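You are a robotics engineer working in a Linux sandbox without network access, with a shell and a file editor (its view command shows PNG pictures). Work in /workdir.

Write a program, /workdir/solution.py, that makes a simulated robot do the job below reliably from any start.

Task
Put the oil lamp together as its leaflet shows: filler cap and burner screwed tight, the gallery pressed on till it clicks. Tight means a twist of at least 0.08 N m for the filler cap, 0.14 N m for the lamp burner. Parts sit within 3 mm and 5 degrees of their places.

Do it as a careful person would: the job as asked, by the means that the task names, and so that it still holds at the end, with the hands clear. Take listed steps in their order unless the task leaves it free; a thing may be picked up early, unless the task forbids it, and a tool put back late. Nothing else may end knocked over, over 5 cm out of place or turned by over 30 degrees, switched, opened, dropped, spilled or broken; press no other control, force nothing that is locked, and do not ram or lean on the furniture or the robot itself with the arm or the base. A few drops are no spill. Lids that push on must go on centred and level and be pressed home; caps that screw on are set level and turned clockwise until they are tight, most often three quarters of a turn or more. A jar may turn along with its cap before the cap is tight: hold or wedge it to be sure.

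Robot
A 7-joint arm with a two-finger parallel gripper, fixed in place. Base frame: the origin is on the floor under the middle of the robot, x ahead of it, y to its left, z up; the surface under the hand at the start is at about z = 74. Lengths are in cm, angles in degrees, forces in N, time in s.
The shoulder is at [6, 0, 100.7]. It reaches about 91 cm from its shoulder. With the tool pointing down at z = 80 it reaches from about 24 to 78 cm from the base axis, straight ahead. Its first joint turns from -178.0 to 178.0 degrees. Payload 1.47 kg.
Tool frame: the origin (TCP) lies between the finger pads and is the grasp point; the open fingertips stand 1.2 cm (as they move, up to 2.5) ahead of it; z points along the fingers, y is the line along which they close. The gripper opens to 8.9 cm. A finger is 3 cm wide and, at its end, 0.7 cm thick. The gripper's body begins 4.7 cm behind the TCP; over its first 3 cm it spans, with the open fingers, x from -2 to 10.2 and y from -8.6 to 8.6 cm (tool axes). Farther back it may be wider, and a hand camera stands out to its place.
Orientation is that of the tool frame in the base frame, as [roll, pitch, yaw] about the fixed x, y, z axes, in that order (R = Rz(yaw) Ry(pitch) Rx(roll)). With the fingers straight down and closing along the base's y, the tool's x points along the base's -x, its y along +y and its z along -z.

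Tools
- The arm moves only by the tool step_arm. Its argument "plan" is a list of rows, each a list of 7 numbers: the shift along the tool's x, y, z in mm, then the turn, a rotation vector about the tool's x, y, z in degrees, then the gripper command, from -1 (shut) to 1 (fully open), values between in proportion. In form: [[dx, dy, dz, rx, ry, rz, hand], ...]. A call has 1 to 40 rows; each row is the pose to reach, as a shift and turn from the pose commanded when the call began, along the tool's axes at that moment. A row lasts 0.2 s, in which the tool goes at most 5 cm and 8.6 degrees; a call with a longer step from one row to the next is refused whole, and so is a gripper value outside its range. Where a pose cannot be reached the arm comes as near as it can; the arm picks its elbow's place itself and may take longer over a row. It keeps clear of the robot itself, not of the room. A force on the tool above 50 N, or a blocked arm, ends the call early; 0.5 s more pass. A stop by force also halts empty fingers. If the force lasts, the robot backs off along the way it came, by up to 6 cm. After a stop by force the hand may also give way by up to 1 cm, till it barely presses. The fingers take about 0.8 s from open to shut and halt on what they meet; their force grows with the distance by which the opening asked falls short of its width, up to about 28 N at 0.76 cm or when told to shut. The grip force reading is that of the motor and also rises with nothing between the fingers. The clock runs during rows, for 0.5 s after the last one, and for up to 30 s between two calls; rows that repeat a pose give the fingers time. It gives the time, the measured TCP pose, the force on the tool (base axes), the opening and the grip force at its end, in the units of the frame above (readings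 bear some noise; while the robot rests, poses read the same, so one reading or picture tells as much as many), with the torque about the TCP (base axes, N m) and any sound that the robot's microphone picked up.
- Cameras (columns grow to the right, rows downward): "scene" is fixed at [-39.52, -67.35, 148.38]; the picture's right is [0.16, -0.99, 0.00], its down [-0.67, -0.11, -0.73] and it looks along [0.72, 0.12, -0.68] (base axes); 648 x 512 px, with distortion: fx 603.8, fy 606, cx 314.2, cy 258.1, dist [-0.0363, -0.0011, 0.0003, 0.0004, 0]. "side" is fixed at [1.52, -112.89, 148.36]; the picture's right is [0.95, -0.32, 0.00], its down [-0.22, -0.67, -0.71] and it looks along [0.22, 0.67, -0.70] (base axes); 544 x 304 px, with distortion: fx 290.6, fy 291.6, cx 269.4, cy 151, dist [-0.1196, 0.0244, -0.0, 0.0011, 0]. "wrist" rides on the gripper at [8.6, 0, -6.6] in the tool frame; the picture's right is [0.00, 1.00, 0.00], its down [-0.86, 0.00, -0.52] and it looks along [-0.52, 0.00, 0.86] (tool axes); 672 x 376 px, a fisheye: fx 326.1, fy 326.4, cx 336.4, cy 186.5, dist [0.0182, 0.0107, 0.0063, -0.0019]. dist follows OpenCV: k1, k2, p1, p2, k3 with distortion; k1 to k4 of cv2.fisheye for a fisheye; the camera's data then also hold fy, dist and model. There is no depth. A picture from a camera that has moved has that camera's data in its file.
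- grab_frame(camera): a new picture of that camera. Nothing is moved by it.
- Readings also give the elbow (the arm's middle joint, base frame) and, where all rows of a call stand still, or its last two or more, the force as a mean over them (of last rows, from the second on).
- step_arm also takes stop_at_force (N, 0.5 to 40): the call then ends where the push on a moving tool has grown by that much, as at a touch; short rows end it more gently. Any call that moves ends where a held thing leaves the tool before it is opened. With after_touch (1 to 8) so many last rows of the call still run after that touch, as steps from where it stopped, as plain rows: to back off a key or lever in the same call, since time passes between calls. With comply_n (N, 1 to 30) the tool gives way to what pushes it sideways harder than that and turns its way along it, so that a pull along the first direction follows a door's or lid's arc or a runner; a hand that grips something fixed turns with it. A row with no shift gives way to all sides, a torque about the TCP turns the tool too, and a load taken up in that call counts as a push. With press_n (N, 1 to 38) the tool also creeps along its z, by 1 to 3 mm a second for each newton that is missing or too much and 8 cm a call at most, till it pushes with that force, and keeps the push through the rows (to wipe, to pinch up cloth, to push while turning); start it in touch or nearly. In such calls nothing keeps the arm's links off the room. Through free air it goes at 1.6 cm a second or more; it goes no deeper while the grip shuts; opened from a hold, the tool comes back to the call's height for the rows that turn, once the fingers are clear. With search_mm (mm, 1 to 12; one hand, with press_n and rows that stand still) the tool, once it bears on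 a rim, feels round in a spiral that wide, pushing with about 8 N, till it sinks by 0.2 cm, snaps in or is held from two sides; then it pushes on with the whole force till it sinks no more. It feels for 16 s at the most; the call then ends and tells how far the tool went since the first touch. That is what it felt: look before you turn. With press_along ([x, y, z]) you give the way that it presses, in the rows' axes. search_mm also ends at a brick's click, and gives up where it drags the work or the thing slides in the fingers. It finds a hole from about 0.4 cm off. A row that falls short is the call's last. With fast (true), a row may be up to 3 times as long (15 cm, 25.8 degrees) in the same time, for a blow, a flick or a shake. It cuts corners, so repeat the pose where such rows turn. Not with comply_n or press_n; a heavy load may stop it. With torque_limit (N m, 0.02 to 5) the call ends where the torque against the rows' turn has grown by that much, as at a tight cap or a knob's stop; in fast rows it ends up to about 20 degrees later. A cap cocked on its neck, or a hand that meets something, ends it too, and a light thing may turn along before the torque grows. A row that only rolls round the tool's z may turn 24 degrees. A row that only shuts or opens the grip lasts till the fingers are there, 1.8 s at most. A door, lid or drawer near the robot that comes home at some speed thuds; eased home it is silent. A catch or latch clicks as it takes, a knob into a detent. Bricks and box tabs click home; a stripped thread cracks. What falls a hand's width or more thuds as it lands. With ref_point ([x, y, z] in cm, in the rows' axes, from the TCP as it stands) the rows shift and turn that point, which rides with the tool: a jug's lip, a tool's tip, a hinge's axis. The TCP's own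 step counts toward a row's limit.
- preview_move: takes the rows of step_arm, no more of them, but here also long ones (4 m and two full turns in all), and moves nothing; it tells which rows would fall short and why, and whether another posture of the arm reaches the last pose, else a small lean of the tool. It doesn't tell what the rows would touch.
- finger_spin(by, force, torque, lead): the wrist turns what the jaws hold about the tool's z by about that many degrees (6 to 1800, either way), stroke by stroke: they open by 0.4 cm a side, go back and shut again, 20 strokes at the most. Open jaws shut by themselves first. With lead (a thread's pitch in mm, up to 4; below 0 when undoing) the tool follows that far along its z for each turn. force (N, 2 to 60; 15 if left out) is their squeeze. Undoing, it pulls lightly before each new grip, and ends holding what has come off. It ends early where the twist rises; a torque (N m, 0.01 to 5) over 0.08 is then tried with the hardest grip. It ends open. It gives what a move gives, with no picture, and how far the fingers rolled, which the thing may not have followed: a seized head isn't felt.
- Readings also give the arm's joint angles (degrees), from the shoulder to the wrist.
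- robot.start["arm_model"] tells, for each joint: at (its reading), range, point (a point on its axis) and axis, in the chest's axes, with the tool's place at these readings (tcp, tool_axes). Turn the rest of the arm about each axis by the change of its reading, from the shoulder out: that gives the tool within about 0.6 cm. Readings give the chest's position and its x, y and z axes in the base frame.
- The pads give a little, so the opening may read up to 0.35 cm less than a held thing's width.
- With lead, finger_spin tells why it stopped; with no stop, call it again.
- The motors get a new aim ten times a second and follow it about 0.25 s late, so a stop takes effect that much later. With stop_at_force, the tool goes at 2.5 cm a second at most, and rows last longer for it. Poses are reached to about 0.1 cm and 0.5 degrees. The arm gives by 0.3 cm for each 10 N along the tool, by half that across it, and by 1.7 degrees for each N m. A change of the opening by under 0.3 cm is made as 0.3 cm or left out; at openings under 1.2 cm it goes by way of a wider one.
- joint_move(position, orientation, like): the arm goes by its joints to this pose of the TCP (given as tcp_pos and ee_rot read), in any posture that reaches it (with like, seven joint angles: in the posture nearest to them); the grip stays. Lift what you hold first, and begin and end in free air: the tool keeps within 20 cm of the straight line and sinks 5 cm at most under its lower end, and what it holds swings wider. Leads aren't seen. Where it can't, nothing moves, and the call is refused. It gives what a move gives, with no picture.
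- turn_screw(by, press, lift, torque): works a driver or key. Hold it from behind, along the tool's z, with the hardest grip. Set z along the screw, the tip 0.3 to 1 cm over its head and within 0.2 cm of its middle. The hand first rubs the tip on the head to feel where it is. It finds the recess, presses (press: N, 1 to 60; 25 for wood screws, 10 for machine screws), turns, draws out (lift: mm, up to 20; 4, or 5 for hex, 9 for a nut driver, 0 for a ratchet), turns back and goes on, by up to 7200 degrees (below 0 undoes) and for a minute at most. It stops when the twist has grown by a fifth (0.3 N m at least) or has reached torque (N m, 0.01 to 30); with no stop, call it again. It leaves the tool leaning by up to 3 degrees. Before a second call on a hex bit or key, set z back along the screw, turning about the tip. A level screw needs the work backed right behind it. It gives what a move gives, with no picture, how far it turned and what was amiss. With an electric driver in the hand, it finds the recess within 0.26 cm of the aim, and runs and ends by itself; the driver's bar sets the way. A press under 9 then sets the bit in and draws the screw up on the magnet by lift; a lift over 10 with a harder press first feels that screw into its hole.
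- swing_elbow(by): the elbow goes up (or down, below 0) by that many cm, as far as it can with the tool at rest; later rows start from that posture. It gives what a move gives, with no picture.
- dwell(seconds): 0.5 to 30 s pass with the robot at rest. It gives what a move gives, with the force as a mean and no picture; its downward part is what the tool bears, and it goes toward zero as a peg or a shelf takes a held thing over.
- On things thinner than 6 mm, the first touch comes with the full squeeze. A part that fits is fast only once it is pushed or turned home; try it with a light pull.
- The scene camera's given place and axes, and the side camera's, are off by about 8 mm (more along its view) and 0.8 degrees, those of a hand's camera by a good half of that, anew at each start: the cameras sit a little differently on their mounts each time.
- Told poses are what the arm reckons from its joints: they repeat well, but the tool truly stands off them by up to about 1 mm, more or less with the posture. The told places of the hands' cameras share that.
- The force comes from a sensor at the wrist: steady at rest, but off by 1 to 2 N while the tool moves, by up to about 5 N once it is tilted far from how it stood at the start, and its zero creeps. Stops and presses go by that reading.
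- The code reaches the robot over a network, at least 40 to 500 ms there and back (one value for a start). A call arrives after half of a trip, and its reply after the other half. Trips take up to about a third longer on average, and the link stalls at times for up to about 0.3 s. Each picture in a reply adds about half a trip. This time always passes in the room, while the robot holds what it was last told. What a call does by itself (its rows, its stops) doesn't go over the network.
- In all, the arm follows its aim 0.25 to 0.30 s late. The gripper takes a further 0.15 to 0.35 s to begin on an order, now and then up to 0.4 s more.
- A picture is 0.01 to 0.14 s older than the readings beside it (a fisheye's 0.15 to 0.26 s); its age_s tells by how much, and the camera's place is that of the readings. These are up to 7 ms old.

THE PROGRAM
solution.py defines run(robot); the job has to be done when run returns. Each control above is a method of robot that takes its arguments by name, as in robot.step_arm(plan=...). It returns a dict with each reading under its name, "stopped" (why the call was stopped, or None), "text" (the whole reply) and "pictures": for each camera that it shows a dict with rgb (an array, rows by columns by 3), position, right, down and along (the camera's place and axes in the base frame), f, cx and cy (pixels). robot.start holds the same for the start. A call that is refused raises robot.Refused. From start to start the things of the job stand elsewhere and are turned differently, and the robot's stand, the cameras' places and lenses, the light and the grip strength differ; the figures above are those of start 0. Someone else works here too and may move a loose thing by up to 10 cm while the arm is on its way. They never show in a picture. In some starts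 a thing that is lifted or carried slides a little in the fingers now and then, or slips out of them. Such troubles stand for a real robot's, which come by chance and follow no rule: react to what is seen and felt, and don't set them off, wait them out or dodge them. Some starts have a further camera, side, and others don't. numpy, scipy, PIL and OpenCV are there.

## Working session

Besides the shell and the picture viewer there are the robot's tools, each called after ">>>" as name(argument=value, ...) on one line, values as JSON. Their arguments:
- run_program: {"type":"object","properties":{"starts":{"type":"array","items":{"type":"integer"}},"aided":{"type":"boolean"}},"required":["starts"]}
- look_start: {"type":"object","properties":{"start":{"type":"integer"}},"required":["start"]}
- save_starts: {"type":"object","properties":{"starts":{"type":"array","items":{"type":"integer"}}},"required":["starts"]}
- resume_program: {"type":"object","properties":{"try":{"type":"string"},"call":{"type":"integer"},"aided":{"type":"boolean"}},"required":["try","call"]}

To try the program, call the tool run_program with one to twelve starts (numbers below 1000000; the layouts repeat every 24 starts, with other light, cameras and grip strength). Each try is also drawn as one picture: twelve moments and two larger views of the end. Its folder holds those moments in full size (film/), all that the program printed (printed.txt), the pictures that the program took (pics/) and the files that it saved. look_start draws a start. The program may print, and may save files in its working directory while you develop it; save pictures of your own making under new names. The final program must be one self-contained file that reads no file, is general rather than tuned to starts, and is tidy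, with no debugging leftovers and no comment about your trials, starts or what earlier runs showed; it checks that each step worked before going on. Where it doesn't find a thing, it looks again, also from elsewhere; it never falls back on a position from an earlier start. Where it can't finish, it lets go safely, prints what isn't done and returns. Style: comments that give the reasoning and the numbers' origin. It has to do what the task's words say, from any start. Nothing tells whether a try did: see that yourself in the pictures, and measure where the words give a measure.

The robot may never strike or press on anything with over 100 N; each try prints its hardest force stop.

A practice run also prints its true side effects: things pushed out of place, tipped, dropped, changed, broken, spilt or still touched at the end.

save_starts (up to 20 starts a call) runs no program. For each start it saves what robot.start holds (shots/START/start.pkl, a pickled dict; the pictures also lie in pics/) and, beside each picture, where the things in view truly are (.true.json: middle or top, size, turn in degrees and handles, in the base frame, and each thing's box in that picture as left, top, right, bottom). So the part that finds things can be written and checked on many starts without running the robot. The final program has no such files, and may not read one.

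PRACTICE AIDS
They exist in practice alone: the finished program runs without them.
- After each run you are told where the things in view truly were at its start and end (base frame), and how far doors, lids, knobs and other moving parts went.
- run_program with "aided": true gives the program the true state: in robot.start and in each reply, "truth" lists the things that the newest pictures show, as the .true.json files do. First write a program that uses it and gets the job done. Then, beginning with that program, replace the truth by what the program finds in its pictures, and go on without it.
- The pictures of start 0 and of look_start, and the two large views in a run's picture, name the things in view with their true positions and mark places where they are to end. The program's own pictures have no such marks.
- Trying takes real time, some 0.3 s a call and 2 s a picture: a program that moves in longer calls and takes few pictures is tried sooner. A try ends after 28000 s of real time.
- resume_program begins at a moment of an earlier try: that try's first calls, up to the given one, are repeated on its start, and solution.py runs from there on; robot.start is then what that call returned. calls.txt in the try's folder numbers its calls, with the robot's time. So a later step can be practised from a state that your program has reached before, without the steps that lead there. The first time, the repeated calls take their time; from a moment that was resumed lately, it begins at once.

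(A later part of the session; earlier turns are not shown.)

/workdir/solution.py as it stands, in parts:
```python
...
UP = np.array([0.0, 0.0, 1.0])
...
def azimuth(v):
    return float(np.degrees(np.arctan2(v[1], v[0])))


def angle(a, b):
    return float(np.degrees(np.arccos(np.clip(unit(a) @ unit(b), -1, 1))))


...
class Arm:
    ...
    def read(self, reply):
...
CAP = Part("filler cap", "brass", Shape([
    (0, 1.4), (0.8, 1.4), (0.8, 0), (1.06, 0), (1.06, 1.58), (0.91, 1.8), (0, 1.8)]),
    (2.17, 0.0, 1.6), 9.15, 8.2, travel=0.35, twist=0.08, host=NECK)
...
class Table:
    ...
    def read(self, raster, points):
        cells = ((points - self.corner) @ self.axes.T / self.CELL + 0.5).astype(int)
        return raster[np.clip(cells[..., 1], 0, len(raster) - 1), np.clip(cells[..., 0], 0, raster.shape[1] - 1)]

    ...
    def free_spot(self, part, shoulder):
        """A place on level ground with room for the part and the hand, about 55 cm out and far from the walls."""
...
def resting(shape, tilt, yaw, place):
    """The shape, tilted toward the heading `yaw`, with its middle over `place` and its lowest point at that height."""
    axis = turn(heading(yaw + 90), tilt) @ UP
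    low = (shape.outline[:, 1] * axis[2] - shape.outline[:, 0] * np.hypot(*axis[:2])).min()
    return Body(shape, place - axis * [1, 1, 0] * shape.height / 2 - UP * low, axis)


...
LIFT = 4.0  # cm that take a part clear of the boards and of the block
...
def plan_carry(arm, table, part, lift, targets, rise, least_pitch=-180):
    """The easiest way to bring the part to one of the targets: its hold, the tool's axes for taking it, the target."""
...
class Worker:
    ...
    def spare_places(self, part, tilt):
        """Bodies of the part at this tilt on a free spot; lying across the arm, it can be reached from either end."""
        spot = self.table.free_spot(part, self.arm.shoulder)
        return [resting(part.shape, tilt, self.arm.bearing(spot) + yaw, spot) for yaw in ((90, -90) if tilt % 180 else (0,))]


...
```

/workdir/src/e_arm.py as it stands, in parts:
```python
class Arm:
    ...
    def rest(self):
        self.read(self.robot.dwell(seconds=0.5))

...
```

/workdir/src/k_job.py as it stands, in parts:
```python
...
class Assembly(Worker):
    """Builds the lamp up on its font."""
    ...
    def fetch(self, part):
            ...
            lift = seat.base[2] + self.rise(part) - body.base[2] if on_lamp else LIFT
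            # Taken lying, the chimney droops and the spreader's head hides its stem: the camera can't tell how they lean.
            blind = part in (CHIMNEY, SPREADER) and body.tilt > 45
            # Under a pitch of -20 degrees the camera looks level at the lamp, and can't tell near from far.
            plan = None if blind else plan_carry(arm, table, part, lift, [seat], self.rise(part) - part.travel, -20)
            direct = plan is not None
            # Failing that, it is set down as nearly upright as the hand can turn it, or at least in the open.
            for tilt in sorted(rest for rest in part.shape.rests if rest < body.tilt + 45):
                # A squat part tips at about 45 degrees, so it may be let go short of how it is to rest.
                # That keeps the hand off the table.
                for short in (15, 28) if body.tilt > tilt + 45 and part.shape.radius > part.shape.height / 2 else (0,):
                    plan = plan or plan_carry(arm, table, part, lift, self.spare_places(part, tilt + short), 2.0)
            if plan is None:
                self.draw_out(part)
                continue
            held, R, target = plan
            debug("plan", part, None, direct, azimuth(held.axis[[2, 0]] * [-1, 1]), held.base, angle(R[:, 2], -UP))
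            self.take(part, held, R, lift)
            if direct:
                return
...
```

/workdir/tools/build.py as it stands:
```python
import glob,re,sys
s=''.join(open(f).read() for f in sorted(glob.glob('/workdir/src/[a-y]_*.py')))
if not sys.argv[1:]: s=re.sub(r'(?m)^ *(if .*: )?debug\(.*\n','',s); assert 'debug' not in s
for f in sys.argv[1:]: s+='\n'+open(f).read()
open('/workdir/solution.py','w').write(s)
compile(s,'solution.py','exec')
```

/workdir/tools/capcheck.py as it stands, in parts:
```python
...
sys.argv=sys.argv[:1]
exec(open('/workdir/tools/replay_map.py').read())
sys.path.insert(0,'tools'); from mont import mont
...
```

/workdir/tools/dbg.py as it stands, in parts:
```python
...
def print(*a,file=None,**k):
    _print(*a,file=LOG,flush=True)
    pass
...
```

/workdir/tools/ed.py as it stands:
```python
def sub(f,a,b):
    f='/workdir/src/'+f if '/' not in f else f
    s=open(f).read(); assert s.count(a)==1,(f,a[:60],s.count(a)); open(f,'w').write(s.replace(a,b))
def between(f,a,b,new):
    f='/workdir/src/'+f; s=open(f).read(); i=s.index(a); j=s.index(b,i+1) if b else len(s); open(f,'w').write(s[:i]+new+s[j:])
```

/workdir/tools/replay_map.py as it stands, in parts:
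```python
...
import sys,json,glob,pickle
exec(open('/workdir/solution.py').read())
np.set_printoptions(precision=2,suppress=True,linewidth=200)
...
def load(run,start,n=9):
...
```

```bash
cd /workdir; grep -c "plan cap False 150" runs/0*/log.txt | grep -v ":0"; for r in $(grep -l "plan cap False 150" runs/04[3-7]_*/log.txt); do echo "== $r"; grep -E "(plan|held|inspect|hover) cap" $r | cut -c1-120 | head -24; done
```

```text
runs/027_start18/log.txt:1
runs/027_start22/log.txt:1
runs/031_start66/log.txt:1
runs/032_start66/log.txt:1
runs/033_start66/log.txt:1
runs/033_start69/log.txt:2
runs/034_start69/log.txt:1
runs/035_start114/log.txt:3
runs/035_start117/log.txt:1
runs/035_start118/log.txt:1
runs/037_start138/log.txt:2
runs/037_start142/log.txt:1
runs/043_start132/log.txt:1
runs/046_start141/log.txt:4
runs/046_start162/log.txt:2
runs/046_start166/log.txt:1
== runs/043_start132/log.txt
 61  264s inspect cap e[-0.07  0.01 -0.04] tilt 90/90 0.27
 88  324s inspect cap e[-0.08 -0.05 -0.04] tilt 90/90 0.30
 88  324s plan cap True -30.00 [-0.4   0.    2.79] 59.64
 93  337s hover cap e[-0.03 -0.1  -0.04] tilt 90/90 0.31
 98  346s held cap e[ 0.01 -0.12 -0.04] tilt 91/90 T[ 0.02 -0.03  0.12] 0.32 [-0.03 -0.02  0.03] 0.99
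160  460s inspect cap e[-0.03 -0.   -0.  ] tilt 180/180 0.32
160  460s plan cap False 150.00 [-0.4  0.   1.8] 30.00
164  496s hover cap e[ 0.03 -0.13 -0.  ] tilt 180/180 0.36
169  504s held cap e[-0.   -0.08 -0.05] tilt 178/178 T[0.08 0.04 0.  ] 0.30 [0.01 0.   0.13] 1.92
174  512s held cap e[-0.22  0.01 -0.54] tilt 103/105 T[-0.34  0.07  0.46] 0.34 [-0.31  0.05  0.5 ] 2.39
194  548s inspect cap e[-0.01  0.01 -0.04] tilt 89/90 0.33
194  548s plan cap True -30.00 [-0.4   0.    2.79] 59.47
201  564s hover cap e[-0.07  0.03 -0.04] tilt 90/90 0.28
206  572s held cap e[-0.06  0.08 -0.06] tilt 92/90 T[-0.02 -0.08  0.08] 0.33 [-0.03 -0.05  0.13] 2.15
213  586s held cap e[-0.1   0.07 -0.29] tilt 17/2 T[0.22 0.09 0.2 ] 0.42 [0.24 0.1  0.22] 17.13
216  591s held cap e[-0.17  0.02 -0.28] tilt 1/15 T[0.31 0.08 0.06] 0.44 [ 0.02 -0.   -0.07] 0.36
221  598s held cap e[-0.12  0.09 -0.29] tilt 0/15 T[0.28 0.12 0.11] 0.46 [-0.02  0.01  0.  ] 0.13
226  604s held cap e[-0.11  0.07 -0.28] tilt 0/15 T[0.26 0.1  0.12] 0.45 [-0.02 -0.   -0.02] 0.15
231  611s held cap e[-0.1  -0.02 -0.21] tilt 0/14 T[0.23 0.02 0.07] 0.46 [ 0.01 -0.    0.01] 0.05
236  618s held cap e[-0.12  0.03 -0.26] tilt 1/14 T[0.27 0.07 0.09] 0.45 [ 0.02 -0.01 -0.  ] 0.04
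241  624s held cap e[-0.12  0.   -0.3 ] tilt 0/14 T[0.3  0.05 0.11] 0.46 [0.01 0.   0.02] 0.28
246  631s held cap e[-0.12 -0.01 -0.3 ] tilt 0/13 T[0.3  0.03 0.11] 0.47 [-0.    0.   -0.01] 0.01
251  638s held cap e[-0.14  0.07 -0.24] tilt 0/13 T[0.26 0.11 0.07] 0.47 [-0.05 -0.   -0.03] 0.11
256  644s held cap e[-0.07 -0.02 -0.29] tilt 0/13 T[0.27 0.01 0.14] 0.47 [ 0.04 -0.01  0.04] 0.08
== runs/046_start141/log.txt
 61  116s inspect cap e[-0.04  0.03 -0.  ] tilt 180/180 0.38
 61  116s plan cap False 150.00 [-0.4  0.   1.8] 30.00
 65  151s hover cap e[-0.04  0.06 -0.  ] tilt 180/180 0.40
 70  158s held cap e[-0.07 -0.05  0.01] tilt 179/180 T[-0.08  0.01  0.03] 0.39 [-0.08 -0.    0.09] 0.68
 75  165s held cap e[ 0.05  0.05 -0.04] tilt 105/106 T[ 0.01 -0.02  0.08] 0.37 [ 0.05 -0.03 -0.05] 0.51
 93  191s inspect cap e[ 0.02  0.   -0.  ] tilt 180/180 0.35
 93  191s plan cap False 150.00 [-0.4  0.   1.8] 30.00
 97  225s hover cap e[ 0.02  0.02 -0.  ] tilt 180/180 0.39
102  232s held cap e[-0.02  0.14  0.  ] tilt 179/180 T[-0.1   0.09  0.06] 0.41 [-0.08  0.04  0.06] 0.81
106  239s held cap e[ 0.04  0.05 -0.03] tilt 105/106 T[ 0.01 -0.02  0.07] 0.35 [ 0.09 -0.06 -0.03] 0.14
124  264s inspect cap e[-0.05 -0.   -0.  ] tilt 180/180 0.35
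124  264s plan cap False 150.00 [-0.4  0.   1.8] 30.00
128  299s hover cap e[-0.03  0.02 -0.  ] tilt 180/180 0.38
133  306s held cap e[ 0.04  0.12 -0.04] tilt 179/180 T[-0.09  0.    0.1 ] 0.40 [-0.05  0.    0.12] 0.97
137  313s held cap e[-0.02  0.04  0.02] tilt 106/106 T[-0.   -0.05 -0.02] 0.37 [ 0.05 -0.02 -0.1 ] 0.93
155  338s inspect cap e[-0.01  0.06 -0.  ] tilt 180/180 0.34
155  338s plan cap False 150.00 [-0.4  0.   1.8] 30.00
159  372s hover cap e[-0.01  0.04 -0.  ] tilt 180/180 0.38
164  380s held cap e[-0.02  0.12 -0.06] tilt 179/180 T[-0.07  0.06  0.1 ] 0.40 [-0.1   0.02  0.09] 0.66
168  386s held cap e[ 0.02  0.05 -0.04] tilt 106/106 T[-0.01 -0.04  0.06] 0.36 [ 0.06 -0.04 -0.06] 0.36
186  412s inspect cap e[-0.03 -0.01 -0.04] tilt 90/90 0.37
186  412s plan cap True 50.00 [-0.21  0.    2.81] 40.47
191  420s hover cap e[-0.03  0.01 -0.04] tilt 90/90 0.26
196  428s held cap e[ 0.01  0.02 -0.  ] tilt 89/90 T[ 0.02 -0.01 -0.01] 0.30 [-0.01 -0.03  0.01] 0.76
== runs/046_start162/log.txt
114  170s inspect cap e[ 0.02 -0.09  0.  ] tilt 180/180 0.35
114  170s plan cap False 150.00 [-0.4  0.   1.8] 30.00
118  202s hover cap e[ 0.04 -0.13  0.  ] tilt 180/180 0.41
123  208s held cap e[ 0.03 -0.19  0.02] tilt 180/180 T[-0.17  0.06  0.07] 0.37 [-0.05  0.03  0.05] 0.19
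128  214s held cap e[ 0.02  0.02 -0.05] tilt 105/105 T[-0.01  0.    0.06] 0.32 [ 0.08 -0.01 -0.01] 0.66
146  238s inspect cap e[-0.03  0.05  0.  ] tilt 180/180 0.31
146  238s plan cap False 150.00 [-0.4  0.   1.8] 30.00
150  269s hover cap e[ 0.01  0.14 -0.  ] tilt 180/180 0.37
155  276s held cap e[ 0.12  0.23 -0.01] tilt 179/180 T[-0.21  0.07  0.14] 0.38 [-0.08  0.03  0.08] 0.82
159  282s held cap e[ 0.02  0.1  -0.12] tilt 105/106 T[-0.06 -0.05  0.14] 0.33 [ 0.12 -0.02 -0.04] 0.29
177  305s inspect cap e[ 0.01 -0.02 -0.04] tilt 90/90 0.32
177  305s plan cap True 70.00 [-1.15  0.    2.57] 19.82
181  313s hover cap e[-0.02 -0.07 -0.04] tilt 90/90 0.32
186  320s held cap e[ 0.07  0.01 -0.01] tilt 91/90 T[ 0.07  0.01 -0.01] 0.36 [ 0.06  0.02 -0.03] 0.70
192  328s held cap e[-0.   -0.08 -0.02] tilt 0/1 T[0.   0.04 0.07] 0.23 [-0.04  0.    0.07] 0.11
195  331s held cap e[-0.03 -0.02 -0.04] tilt 0/1 T[-0.04  0.04  0.02] 0.24 [-0.03 -0.04 -0.04] 0.29
== runs/046_start166/log.txt
 62  120s inspect cap e[-0.05 -0.04  0.  ] tilt 180/180 0.36
 62  120s plan cap False 150.00 [-0.4  0.   1.8] 30.00
 66  151s hover cap e[-0.01 -0.07 -0.  ] tilt 180/180 0.36
 71  159s held cap e[-0.04  0.   -0.01] tilt 179/179 T[-0.03  0.01  0.03] 0.41 [-0.11 -0.02  0.08] 1.09
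 77  168s held cap e[ 0.02  0.01 -0.02] tilt 106/106 T[0.   0.03 0.02] 0.34 [ 0.11  0.01 -0.02] 0.97
 95  195s inspect cap e[-0.04  0.01 -0.04] tilt 90/90 0.36
 95  195s plan cap False -40.00 [0.11 0.   3.11] 49.73
100  209s hover cap e[-0.04  0.02 -0.04] tilt 90/90 0.34
105  217s held cap e[-0.01 -0.04  0.04] tilt 92/90 T[0.06 0.01 0.  ] 0.42 [-0.02 -0.    0.01] 1.94
110  223s held cap e[-0.11  0.07 -0.  ] tilt 16/13 T[-0.07  0.09  0.05] 0.46 [-0.06  0.02  0.08] 0.83
129  252s inspect cap e[-0.04  0.03  0.  ] tilt 0/0 0.35
129  252s plan cap True -10.00 [0.54 0.   2.88] 10.00
133  260s hover cap e[-0.06  0.02 -0.  ] tilt 0/0 0.32
138  268s held cap e[-0.1   0.08 -0.02] tilt 1/0 T[-0.12 -0.    0.04] 0.38 [-0.07 -0.    0.04] 1.04
143  275s held cap e[-0.01 -0.04 -0.05] tilt 1/1 T[-0.03  0.01  0.06] 0.36 [ 0.06 -0.02 -0.03] 0.75
146  278s held cap e[ 0.   -0.07 -0.07] tilt 0/0 T[-0.05  0.04  0.08] 0.33 [-0.    0.03 -0.01] 0.31
```

```bash
cd /workdir; grep -n grab_frame runs/055_start234/calls.txt | sed -n '31,33p'; n=$(grep grab_frame runs/055_start234/calls.txt | sed -n '32p' | cut -d' ' -f1); sed -n "$((n-2)),$((n+8))p" runs/055_start234/calls.txt
cat > tools/x11.py <<'E'
import sys,time
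sys.argv=sys.argv[:1]
exec(open('/workdir/tools/replay_map.py').read().replace("/workdir/solution.py","/tmp/final_v2.py"))
a,fs,view=load('049_start213',213); t=a.table
t.bodies[CAP]=resting(CAP.shape,180,0,t.free_spot(CAP,a.arm.shoulder))
for short in (0,4,8,11,15):
    t0=time.time(); pl=plan_carry(a.arm,t,CAP,LIFT,a.spare_places(CAP,90+short),2.0)
    print(short,round(time.time()-t0,1),pl and (round(azimuth(pl[0].axis[[2,0]]*[-1,1])),pl[0].base,round(angle(pl[1][:,2],-UP))))
E
python3 tools/x11.py
```

```text
124:124 214.7 s grab_frame
129:129 222.3 s grab_frame
138:138 234.0 s grab_frame
127 221.1 s joint_move
128 222.2 s dwell
129 222.3 s grab_frame
130 223.5 s step_arm
131 225.1 s step_arm
132 226.2 s dwell
133 227.3 s step_arm
134 229.5 s step_arm
135 231.2 s step_arm
136 232.7 s joint_move
137 234.0 s dwell
orient 0.8317248170254814
0 2.5 None
4 1.4 (-110, array([-0.05,  0.  ,  2.02]), 70)
8 1.2 (-110, array([-0.05,  0.  ,  1.82]), 70)
11 1.2 (-110, array([-0.05,  0.  ,  1.82]), 70)
15 1.2 (-110, array([-0.05,  0.  ,  1.82]), 70)
```

```bash
cd /workdir; cat > solution.py <<'E'
def run(robot):
    def show(tag, d):
        t = robot.grab_frame(camera='wrist')
        print(tag, d.get('tcp_pos'), d.get('ee_rot'), d.get('gripper_width'), d.get('force'), [(x['centre'], x['tilt']) for x in t.get('truth') or [] if 'filler cap' in x['name']])
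    show('start', robot.start)
    for w in (2.45, 2.8, 3.47):
        show(f'open {w}', robot.step_arm(plan=[[0,0,0,0,0,0,2*w/8.88-1]]))
    for k in range(3):
        show('back', robot.step_arm(plan=[[0,0,-10,0,0,0,2*3.47/8.88-1]]))
E
```

```text
(no output)
```

>>> resume_program(try="055_start234", call=132, aided=true)

```text
start 234: the program ran to its end; ended at 234 s after 13 calls; force stops 0; side effects: none; picture: runs/056_start234/film.png
truly, at the start (base frame, cm): lamp font middle [43.9, -59.5, 80.8], turned 136.0 degrees; tube wick middle [58.0, -22.6, 77.0], turned 114.0 degrees; shade ring middle [68.5, -32.7, 75.9], turned 110.0 degrees; flame spreader middle [60.1, -48.1, 76.7], turned -6.0 degrees; lamp chimney middle [5.9, -67.3, 82.2], turned -159.0 degrees; lamp shade middle [18.1, -79.0, 79.5], turned -26.0 degrees; dust cover middle [11.7, -61.6, 76.4], turned 40.0 degrees; filler cap middle [52.4, -15.7, 74.9], turned -120.0 degrees; lamp burner middle [40.7, -30.4, 77.1], turned 79.0 degrees; chimney gallery middle [50.6, -41.3, 76.5], turned -135.0 degrees; burner board middle [56.2, -35.0, 75.3], turned -135.0 degrees
truly, at the end (base frame, cm): lamp font middle [41.9, -56.6, 80.8], turned 134.0 degrees; tube wick middle [58.0, -22.6, 77.0], turned 114.0 degrees; shade ring middle [68.5, -32.7, 75.9], turned 110.0 degrees; flame spreader middle [60.1, -48.1, 76.7], turned -6.0 degrees; lamp chimney middle [5.9, -67.3, 82.2], turned -159.0 degrees; lamp shade middle [18.1, -79.0, 79.5], turned -26.0 degrees; dust cover middle [11.7, -61.6, 76.4], turned 40.0 degrees; filler cap middle [32.2, -43.0, 74.9], turned 170.0 degrees; lamp burner middle [40.7, -30.4, 77.1], turned 79.0 degrees; chimney gallery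 middle [50.6, -41.3, 76.5], turned -135.0 degrees; shade board middle [17.5, -71.6, 74.5], turned -139.0 degrees; burner board middle [56.2, -35.0, 75.3], turned -135.0 degrees; oil lamp leaflet middle [41.6, -87.5, 87.3], turned -134.0 degrees
start [29.88, -45.22, 77.19] [-160.6, -41.2, 12.9] 2.19 [1.0, -0.3, -0.1] [([31.3, -44.0, 75.4], 106)]
open 2.45 [29.9, -45.27, 77.22] [-160.7, -41.2, 12.9] 2.48 [0.5, -0.5, 2.6] [([32.2, -43.0, 74.9], 180)]
open 2.8 [29.9, -45.19, 77.22] [-160.9, -41.2, 13.1] 2.81 [0.9, -0.4, 2.4] [([32.2, -43.0, 74.9], 180)]
open 3.47 [29.91, -45.15, 77.19] [-160.9, -41.3, 13.1] 3.48 [1.1, 0.5, 2.4] [([32.2, -43.0, 74.9], 180)]
back [29.42, -45.66, 77.79] [-160.9, -41.2, 13.1] 3.48 [1.0, -0.2, -0.5] [([32.2, -43.0, 74.9], 180)]
back [28.86, -46.05, 78.49] [-160.9, -41.2, 13.1] 3.48 [1.0, -0.4, -0.6] [([32.2, -43.0, 74.9], 180)]
back [28.34, -46.54, 79.24] [-160.9, -41.2, 13.1] 3.48 [1.3, -0.3, -0.5] [([32.2, -43.0, 74.9], 180)]
```

```bash
cd /workdir; python3 tools/build.py; md5sum solution.py
```

```text
71d898dc06fab2c9c8b10264824f92f5  solution.py
```

```bash
cd /workdir; grep -n -B6 -A4 "for short in" src/k_job.py; python3 - <<'E'
import sys; sys.path.insert(0,'tools')
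from ed import sub
sub('k_job.py','''                # A squat part tips at about 45 degrees, so it may be let go short of how it is to rest.
                # That keeps the hand off the table.
                for short in (15, 28) if body.tilt > tilt + 45 and part.shape.radius > part.shape.height / 2 else (0,):
''','''                # A squat part may be let go short of how it is to rest, which keeps the hand off the table.
                # It rights itself from about 45 degrees, but from its side it easily falls back on its heavy end.
                shorts = (15, 28) if tilt < 45 else (5, 10, 15, 28)
                for short in shorts if body.tilt > tilt + 45 and part.shape.radius > part.shape.height / 2 else (0,):
''')
E
cat > tools/caponly.py <<'E'
_add=Assembly.add
def add(s,part):
    _add(s,part)
    raise RuntimeError('cap done')
Assembly.add=add
E
python3 tools/build.py tools/dbg.py tools/caponly.py
```

```text
184-            plan = None if blind else plan_carry(arm, table, part, lift, [seat], self.rise(part) - part.travel, -20)
185-            direct = plan is not None
186-            # Failing that, it is set down as nearly upright as the hand can turn it, or at least in the open.
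187-            for tilt in sorted(rest for rest in part.shape.rests if rest < body.tilt + 45):
188-                # A squat part tips at about 45 degrees, so it may be let go short of how it is to rest.
189-                # That keeps the hand off the table.
190:                for short in (15, 28) if body.tilt > tilt + 45 and part.shape.radius > part.shape.height / 2 else (0,):
191-                    plan = plan or plan_carry(arm, table, part, lift, self.spare_places(part, tilt + short), 2.0)
192-            if plan is None:
193-                self.draw_out(part)
194-                continue
```

>>> run_program(starts=[234,141,162,166,214,114], aided=true)

```text
start 234: the program ran to its end; ended at 363 s after 219 calls; force stops 0; side effects: none; picture: runs/057_start234/film.png
truly, at the start (base frame, cm): lamp font middle [43.9, -59.5, 80.8], turned 136.0 degrees; tube wick middle [58.0, -22.6, 77.0], turned 114.0 degrees; shade ring middle [68.5, -32.7, 75.9], turned 110.0 degrees; flame spreader middle [60.1, -48.1, 76.7], turned -6.0 degrees; lamp chimney middle [5.9, -67.3, 82.2], turned -159.0 degrees; lamp shade middle [18.1, -79.0, 79.5], turned -26.0 degrees; dust cover middle [11.7, -61.6, 76.4], turned 40.0 degrees; filler cap middle [52.4, -15.7, 74.9], turned -120.0 degrees; lamp burner middle [40.7, -30.4, 77.1], turned 79.0 degrees; chimney gallery middle [50.6, -41.3, 76.5], turned -135.0 degrees; burner board middle [56.2, -35.0, 75.3], turned -135.0 degrees
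truly, at the end (base frame, cm): lamp font middle [42.1, -56.7, 80.8], turned 134.0 degrees; tube wick middle [58.0, -22.6, 77.0], turned 114.0 degrees; shade ring middle [68.5, -32.7, 75.9], turned 110.0 degrees; flame spreader middle [60.1, -48.1, 76.7], turned -6.0 degrees; lamp chimney middle [5.9, -67.3, 82.2], turned -159.0 degrees; lamp shade middle [18.1, -79.0, 79.5], turned -26.0 degrees; dust cover middle [11.7, -61.6, 76.4], turned 40.0 degrees; filler cap middle [38.9, -53.4, 83.1], turned -4.0 degrees; lamp burner middle [40.7, -30.4, 77.1], turned 79.0 degrees; chimney gallery middle [50.6, -41.3, 76.5], turned -135.0 degrees; burner board middle [56.2, -35.0, 75.3], turned -135.0 degrees; shade board middle [17.5, -71.6, 74.5], turned -139.0 degrees; oil lamp leaflet middle [41.6, -87.5, 87.3], turned -134.0 degrees; treat puzzle leaflet middle [75.6, -54.3, 87.3], turned -135.0 degrees

start 141: the program ran to its end; ended at 309 s after 166 calls; force stops 0; side effects: none; picture: runs/057_start141/film.png
truly, at the start (base frame, cm): lamp font middle [35.3, -53.9, 80.8], turned -139.0 degrees; tube wick middle [60.4, -44.5, 77.0], turned 24.0 degrees; shade ring middle [67.5, -32.3, 75.9], turned 3.0 degrees; flame spreader middle [56.9, -40.3, 76.7], turned 102.0 degrees; lamp chimney middle [6.2, -71.2, 82.2], turned -128.0 degrees; lamp shade middle [26.1, -71.4, 79.5], turned -107.0 degrees; dust cover middle [11.0, -64.0, 76.4], turned -26.0 degrees; filler cap middle [42.5, -28.1, 74.9], turned 113.0 degrees; lamp burner middle [47.9, -35.3, 77.3], turned 128.0 degrees; chimney gallery middle [50.6, -45.4, 76.5], turned -147.0 degrees
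truly, at the end (base frame, cm): lamp font middle [35.2, -53.9, 80.8], turned -139.0 degrees; tube wick middle [60.4, -44.5, 77.0], turned 24.0 degrees; shade ring middle [67.5, -32.3, 75.9], turned 3.0 degrees; flame spreader middle [56.9, -40.3, 76.7], turned 102.0 degrees; lamp chimney middle [6.2, -71.2, 82.2], turned -128.0 degrees; lamp shade middle [26.1, -71.4, 79.5], turned -107.0 degrees; dust cover middle [11.0, -64.0, 76.4], turned -26.0 degrees; filler cap middle [31.7, -57.0, 83.1], turned -41.0 degrees; lamp burner middle [47.9, -35.3, 77.3], turned 128.0 degrees; chimney gallery middle [50.6, -45.4, 76.5], turned -147.0 degrees; shade board middle [18.1, -73.3, 74.5], turned -137.0 degrees; burner board middle [55.9, -38.0, 75.3], turned -139.0 degrees; oil lamp leaflet middle [34.5, -92.4, 87.3], turned -133.0 degrees; treat puzzle leaflet middle [72.1, -57.9, 87.3], turned -135.0 degrees

start 162: the program ran to its end; ended at 357 s after 222 calls; force stops 0; side effects: none; picture: runs/057_start162/film.png
truly, at the start (base frame, cm): lamp font middle [43.9, -59.5, 80.8], turned 136.0 degrees; tube wick middle [58.0, -22.6, 77.0], turned 114.0 degrees; shade ring middle [68.5, -32.7, 75.9], turned 110.0 degrees; flame spreader middle [60.1, -48.1, 76.7], turned -6.0 degrees; lamp chimney middle [5.9, -67.3, 82.2], turned -159.0 degrees; lamp shade middle [18.1, -79.0, 79.5], turned -26.0 degrees; dust cover middle [11.7, -61.6, 76.4], turned 40.0 degrees; filler cap middle [52.4, -15.7, 74.9], turned -120.0 degrees; lamp burner middle [40.7, -30.4, 77.1], turned 79.0 degrees; chimney gallery middle [50.6, -41.3, 76.5], turned -135.0 degrees; shade board middle [17.5, -71.6, 74.5], turned -139.0 degrees
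truly, at the end (base frame, cm): lamp font middle [42.1, -56.6, 80.8], turned 134.0 degrees; tube wick middle [58.0, -22.6, 77.0], turned 114.0 degrees; shade ring middle [68.5, -32.7, 75.9], turned 110.0 degrees; flame spreader middle [60.1, -48.1, 76.7], turned -6.0 degrees; lamp chimney middle [5.9, -67.3, 82.2], turned -159.0 degrees; lamp shade middle [18.1, -79.0, 79.5], turned -26.0 degrees; dust cover middle [11.7, -61.6, 76.4], turned 40.0 degrees; filler cap middle [38.8, -53.3, 83.1], turned 4.0 degrees; lamp burner middle [40.7, -30.4, 77.1], turned 79.0 degrees; chimney gallery middle [50.6, -41.3, 76.5], turned -135.0 degrees; burner board middle [56.2, -35.0, 75.3], turned -135.0 degrees; shade board middle [17.5, -71.6, 74.5], turned -139.0 degrees; oil lamp leaflet middle [41.6, -87.5, 87.3], turned -134.0 degrees; treat puzzle leaflet middle [75.6, -54.3, 87.3], turned -135.0 degrees

start 166: the program ran to its end; ended at 369 s after 197 calls; force stops 0; side effects: none; picture: runs/057_start166/film.png
truly, at the start (base frame, cm): lamp font middle [68.7, -4.3, 80.8], turned 65.0 degrees; tube wick middle [58.2, 21.5, 77.0], turned 4.0 degrees; shade ring middle [63.0, 33.8, 75.9], turned 151.0 degrees; flame spreader middle [73.0, 14.9, 76.7], turned -66.0 degrees; lamp chimney middle [57.6, -41.1, 82.2], turned 58.0 degrees; lamp shade middle [71.6, -35.8, 79.5], turned 70.0 degrees; dust cover middle [53.2, -28.4, 76.4], turned 36.0 degrees; filler cap middle [48.7, 20.1, 74.9], turned -130.0 degrees; lamp burner middle [56.6, 12.5, 77.3], turned -90.0 degrees; chimney gallery middle [65.6, 11.1, 76.5], turned -90.0 degrees
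truly, at the end (base frame, cm): lamp font middle [68.7, -4.3, 80.8], turned 66.0 degrees; tube wick middle [58.2, 21.5, 77.0], turned 4.0 degrees; shade ring middle [63.0, 33.8, 75.9], turned 151.0 degrees; flame spreader middle [73.0, 14.9, 76.7], turned -66.0 degrees; lamp chimney middle [57.6, -41.1, 82.2], turned 58.0 degrees; lamp shade middle [71.6, -35.8, 79.5], turned 70.0 degrees; dust cover middle [53.2, -28.4, 76.4], turned 36.0 degrees; filler cap middle [70.6, 0.0, 83.1], turned -96.0 degrees; lamp burner middle [56.6, 12.5, 77.3], turned -90.0 degrees; chimney gallery middle [65.6, 11.1, 76.5], turned -90.0 degrees; burner board middle [65.1, 19.6, 75.3], turned -90.0 degrees; treat puzzle leaflet middle [91.9, 20.0, 87.3], turned -90.0 degrees; shade board middle [64.0, -29.6, 74.5], turned -96.0 degrees; oil lamp leaflet middle [91.9, -30.0, 87.3], turned -90.0 degrees

start 214: the program ran to its end; ended at 424 s after 197 calls; force stops 0; side effects: none; picture: runs/057_start214/film.png
truly, at the start (base frame, cm): lamp font middle [68.7, -4.3, 80.8], turned 65.0 degrees; tube wick middle [58.2, 21.5, 77.0], turned 4.0 degrees; shade ring middle [63.0, 33.8, 75.9], turned 151.0 degrees; flame spreader middle [73.0, 14.9, 76.7], turned -66.0 degrees; lamp chimney middle [57.6, -41.1, 82.2], turned 58.0 degrees; lamp shade middle [71.6, -35.8, 79.5], turned 70.0 degrees; dust cover middle [53.2, -28.4, 76.4], turned 36.0 degrees; filler cap middle [48.7, 20.1, 74.9], turned -130.0 degrees; lamp burner middle [56.6, 12.5, 77.3], turned -90.0 degrees; chimney gallery middle [65.6, 11.1, 76.5], turned -90.0 degrees
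truly, at the end (base frame, cm): lamp font middle [68.7, -4.3, 80.8], turned 66.0 degrees; tube wick middle [58.2, 21.5, 77.0], turned 4.0 degrees; shade ring middle [63.0, 33.8, 75.9], turned 151.0 degrees; flame spreader middle [73.0, 14.9, 76.7], turned -66.0 degrees; lamp chimney middle [57.6, -41.1, 82.2], turned 58.0 degrees; lamp shade middle [71.6, -35.8, 79.5], turned 70.0 degrees; dust cover middle [53.2, -28.4, 76.4], turned 36.0 degrees; filler cap middle [70.6, 0.0, 83.1], turned -96.0 degrees; lamp burner middle [56.6, 12.5, 77.3], turned -90.0 degrees; chimney gallery middle [65.6, 11.1, 76.5], turned -90.0 degrees; burner board middle [65.1, 19.6, 75.3], turned -90.0 degrees; treat puzzle leaflet middle [91.9, 20.0, 87.3], turned -90.0 degrees; shade board middle [64.0, -29.6, 74.5], turned -96.0 degrees; oil lamp leaflet middle [91.9, -30.0, 87.3], turned -90.0 degrees

start 114: the program ran to its end; ended at 446 s after 220 calls; force stops 0; side effects: none; picture: runs/057_start114/film.png
truly, at the start (base frame, cm): lamp font middle [43.9, -59.5, 80.8], turned 136.0 degrees; tube wick middle [58.0, -22.6, 77.0], turned 114.0 degrees; shade ring middle [68.5, -32.7, 75.9], turned 110.0 degrees; flame spreader middle [60.1, -48.1, 76.7], turned -6.0 degrees; lamp chimney middle [5.9, -67.3, 82.2], turned -159.0 degrees; lamp shade middle [18.1, -79.0, 79.5], turned -26.0 degrees; dust cover middle [11.7, -61.6, 76.4], turned 40.0 degrees; filler cap middle [52.4, -15.8, 74.9], turned -120.0 degrees; lamp burner middle [40.7, -30.4, 77.1], turned 79.0 degrees; chimney gallery middle [50.6, -41.4, 76.5], turned -135.0 degrees; shade board middle [17.5, -71.6, 74.5], turned -139.0 degrees
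truly, at the end (base frame, cm): lamp font middle [42.2, -56.8, 80.8], turned 134.0 degrees; tube wick middle [58.0, -22.6, 77.0], turned 114.0 degrees; shade ring middle [68.5, -32.7, 75.9], turned 110.0 degrees; flame spreader middle [60.1, -48.1, 76.7], turned -6.0 degrees; lamp chimney middle [5.9, -67.3, 82.2], turned -159.0 degrees; lamp shade middle [18.1, -79.0, 79.5], turned -26.0 degrees; dust cover middle [11.7, -61.6, 76.4], turned 40.0 degrees; filler cap middle [38.9, -53.4, 83.1], turned -32.0 degrees; lamp burner middle [40.7, -30.4, 77.1], turned 79.0 degrees; chimney gallery middle [50.6, -41.4, 76.5], turned -135.0 degrees; burner board middle [56.2, -35.0, 75.3], turned -135.0 degrees; shade board middle [17.5, -71.6, 74.5], turned -139.0 degrees; oil lamp leaflet middle [41.5, -87.5, 87.3], turned -134.0 degrees; treat puzzle leaflet middle [75.6, -54.4, 87.3], turned -135.0 degrees
```

```bash
cd /workdir; r=$(ls runs | tail -1 | cut -c1-3); for d in runs/${r}_*; do echo "== $d"; grep -E "(plan|inspect) cap|held cap.*tilt (9|10)[0-9]/|filler cap:|blocked|stopped|Error|END|sits" $d/log.txt | cut -c1-110; done; cp /tmp/final_v2.py solution.py
```

```text
== runs/057_start114
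114  218s inspect cap e[-0.08  0.05  0.  ] tilt 180/180 0.33
114  218s plan cap False -120.00 [-0.11  0.    1.9 ] 60.00
133  281s held cap e[-0.    0.02  0.04] tilt 99/99 T[-0.01 -0.02 -0.04] 0.23 [-0.03 -0.02 -0.05] 0.86
151  312s inspect cap e[-0.03 -0.01 -0.04] tilt 90/90 0.36
151  312s plan cap True 70.00 [-1.15  0.    2.57] 20.04
160  330s held cap e[-0.06 -0.05 -0.01] tilt 91/91 T[ 0.08 -0.02 -0.02] 0.37 [ 0.03  0.   -0.04] 0.70
175  354s sits cap e[ 0.03 -0.03  0.05] tilt 0/0 0.15 [ 0.02  0.   -0.  ] 0.38 1
213  434s stroke cap 46.65 95 -0.08 [0.03 0.02 0.01] [ 0.5 -0.6  0.3] stopped in row 5: the torque grew by the
220  445s sits cap e[-0.02  0.09 -0.02] tilt 0/0 0.26 [-0.01 -0.02 -0.02] 0.30 1
    raise RuntimeError('cap done')
RuntimeError: cap done
END 220 calls 41 pics 642 s real 114 cpu
== runs/057_start141
 61  115s inspect cap e[-0.05  0.04  0.  ] tilt 180/180 0.37
 61  115s plan cap False -120.00 [-0.11  0.    1.9 ] 60.00
 78  169s held cap e[-0.    0.02 -0.01] tilt 99/99 T[ 0.01 -0.02  0.01] 0.25 [-0.   -0.01 -0.06] 0.64
 96  195s inspect cap e[ 0.02  0.01 -0.04] tilt 90/90 0.40
 96  195s plan cap True 50.00 [-0.21  0.    2.81] 39.94
105  210s held cap e[-0.04 -0.05 -0.02] tilt 91/90 T[ 0.05 -0.03 -0.02] 0.33 [ 0.03  0.02 -0.05] 0.34
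119  229s sits cap e[ 0.02  0.07 -0.09] tilt 0/0 0.16 [ 0.01 -0.03 -0.04] 0.39 1
157  297s stroke cap 45.80 95 -0.08 [ 0.04 -0.    0.  ] [-0.6 -0.2  0.2] stopped in row 5: the torque grew by 
166  309s sits cap e[-0.01  0.05 -0.1 ] tilt 1/0 0.18 [-0.01 -0.01 -0.1 ] 0.51 1
    raise RuntimeError('cap done')
RuntimeError: cap done
END 166 calls 28 pics 485 s real 94 cpu
== runs/057_start162
113  169s inspect cap e[ 0.01 -0.09  0.  ] tilt 180/180 0.35
113  169s plan cap False -120.00 [-0.11  0.    1.9 ] 60.00
132  225s held cap e[ 0.1   0.01 -0.03] tilt 100/98 T[ 0.1   0.04 -0.01] 0.22 [-0.01  0.04  0.01] 0.35
150  248s inspect cap e[ 0.03 -0.   -0.04] tilt 91/90 0.35
150  248s plan cap True 70.00 [-1.15  0.    2.57] 20.84
159  263s held cap e[0.04 0.   0.09] tilt 92/91 T[-0.07 -0.01 -0.07] 0.36 [ 0.06  0.03 -0.1 ] 1.51
174  280s sits cap e[ 0.12 -0.04  0.02] tilt 1/0 0.19 [-0.   -0.01 -0.03] 0.58 1
212  345s stroke cap 43.10 95 -0.13 [-0.01 -0.07 -0.03] [-0.2 -0.3  0.9] stopped in row 5: the torque grew by 
222  357s sits cap e[ 0.01  0.01 -0.06] tilt 1/0 0.28 [ 0.03  0.   -0.06] 0.85 1
    raise RuntimeError('cap done')
RuntimeError: cap done
END 222 calls 41 pics 569 s real 109 cpu
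== runs/057_start166
 62  115s inspect cap e[-0.04 -0.05  0.  ] tilt 180/180 0.37
 62  115s plan cap False -120.00 [-0.11  0.    1.9 ] 60.00
 79  170s held cap e[-0.03 -0.06 -0.02] tilt 100/100 T[ 0.07  0.03 -0.  ] 0.24 [-0.02  0.03 -0.02] 0.46
 98  200s inspect cap e[-0.05 -0.01 -0.04] tilt 90/90 0.37
 98  200s plan cap False -40.00 [0.11 0.   3.11] 49.93
108  222s held cap e[-0.   -0.01 -0.09] tilt 92/90 T[-0.06  0.    0.07] 0.45 [0.   0.02 0.04] 2.25
132  258s inspect cap e[-0.06  0.05  0.  ] tilt 0/0 0.38
132  258s plan cap True -10.00 [0.54 0.   2.88] 10.00
155  293s sits cap e[ 0.04 -0.04  0.07] tilt 0/0 0.22 [0.01 0.   0.02] 0.42 1
197  368s sits cap e[ 0.03 -0.04 -0.1 ] tilt 1/0 0.26 [ 0.02 -0.01 -0.1 ] 0.51 1
    raise RuntimeError('cap done')
RuntimeError: cap done
END 197 calls 34 pics 588 s real 111 cpu
== runs/057_start214
 62  136s inspect cap e[-0.09  0.   -0.  ] tilt 180/180 0.39
 62  136s plan cap False -120.00 [-0.11  0.    1.9 ] 60.00
 79  195s held cap e[-0.02 -0.    0.01] tilt 100/99 T[ 0.01  0.02 -0.  ] 0.25 [ 0.05  0.04 -0.03] 0.37
 98  231s inspect cap e[-0.05  0.03 -0.04] tilt 90/90 0.39
 98  231s plan cap False 80.00 [-1.99  0.    2.24] 10.16
107  253s held cap e[-0.06  0.11 -0.01] tilt 91/90 T[ 0.11 -0.07 -0.01] 0.39 [ 0.09 -0.01 -0.  ] 0.51
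132  296s inspect cap e[-0.06  0.07  0.  ] tilt 0/0 0.38
132  296s plan cap True -10.00 [0.54 0.   2.88] 10.00
155  337s sits cap e[-0.01  0.05 -0.09] tilt 1/0 0.30 [ 0.    0.   -0.04] 0.59 1
197  423s sits cap e[-0.02  0.04 -0.11] tilt 1/0 0.30 [ 0.01 -0.01 -0.11] 0.59 1
    raise RuntimeError('cap done')
RuntimeError: cap done
END 197 calls 34 pics 614 s real 113 cpu
== runs/057_start234
113  171s inspect cap e[-0.05 -0.04  0.  ] tilt 180/180 0.35
113  171s plan cap False -120.00 [-0.11  0.    1.9 ] 60.00
130  226s held cap e[-0.02 -0.05  0.05] tilt 99/99 T[ 0.02 -0.04 -0.07] 0.23 [ 0.03 -0.03 -0.1 ] 0.52
149  253s inspect cap e[-0.   -0.06 -0.04] tilt 90/90 0.34
149  253s plan cap True 70.00 [-1.15  0.    2.57] 20.36
158  268s held cap e[-0.01 -0.05  0.03] tilt 90/90 T[-0.04  0.04 -0.02] 0.38 [ 0.01  0.02 -0.05] 0.05
173  285s sits cap e[ 0.07 -0.03  0.03] tilt 0/0 0.18 [ 0.01 -0.01 -0.02] 0.36 1
211  353s stroke cap 43.58 95 -0.08 [ 0.02 -0.03 -0.31] [-0.6 -0.7  0.1] stopped in row 5: the torque grew by 
219  363s sits cap e[-0.05  0.06 -0.  ] tilt 1/0 0.27 [ 0.02  0.   -0.  ] 0.60 1
    raise RuntimeError('cap done')
RuntimeError: cap done
END 219 calls 41 pics 602 s real 119 cpu
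```

```bash
cd /workdir; python3 - <<'E'
import sys; sys.path.insert(0,'tools')
from ed import sub
sub('k_job.py','(5, 10, 15, 28)','(10, 15, 28)')
E
python3 tools/build.py; cp solution.py /tmp/final_v3.py; md5sum solution.py; diff /tmp/final_v2.py solution.py; grep -nE "debug|truth|open\(|pickle|cap done" solution.py; ls runs | sed 's/.*start//' | sort -nu | tail -5 | tr '\n' ' '
```

```text
8bce735e77441a01f1e19b3dd9ae0bb8  solution.py
1590,1592c1590,1593
<                 # A squat part tips at about 45 degrees, so it may be let go short of how it is to rest.
<                 # That keeps the hand off the table.
<                 for short in (15, 28) if body.tilt > tilt + 45 and part.shape.radius > part.shape.height / 2 else (0,):
---
>                 # A squat part may be let go short of how it is to rest, which keeps the hand off the table.
>                 # It rights itself from about 45 degrees, but from its side it easily falls back on its heavy end.
>                 shorts = (15, 28) if tilt < 45 else (10, 15, 28)
>                 for short in shorts if body.tilt > tilt + 45 and part.shape.radius > part.shape.height / 2 else (0,):
230 231 232 233 234 
```

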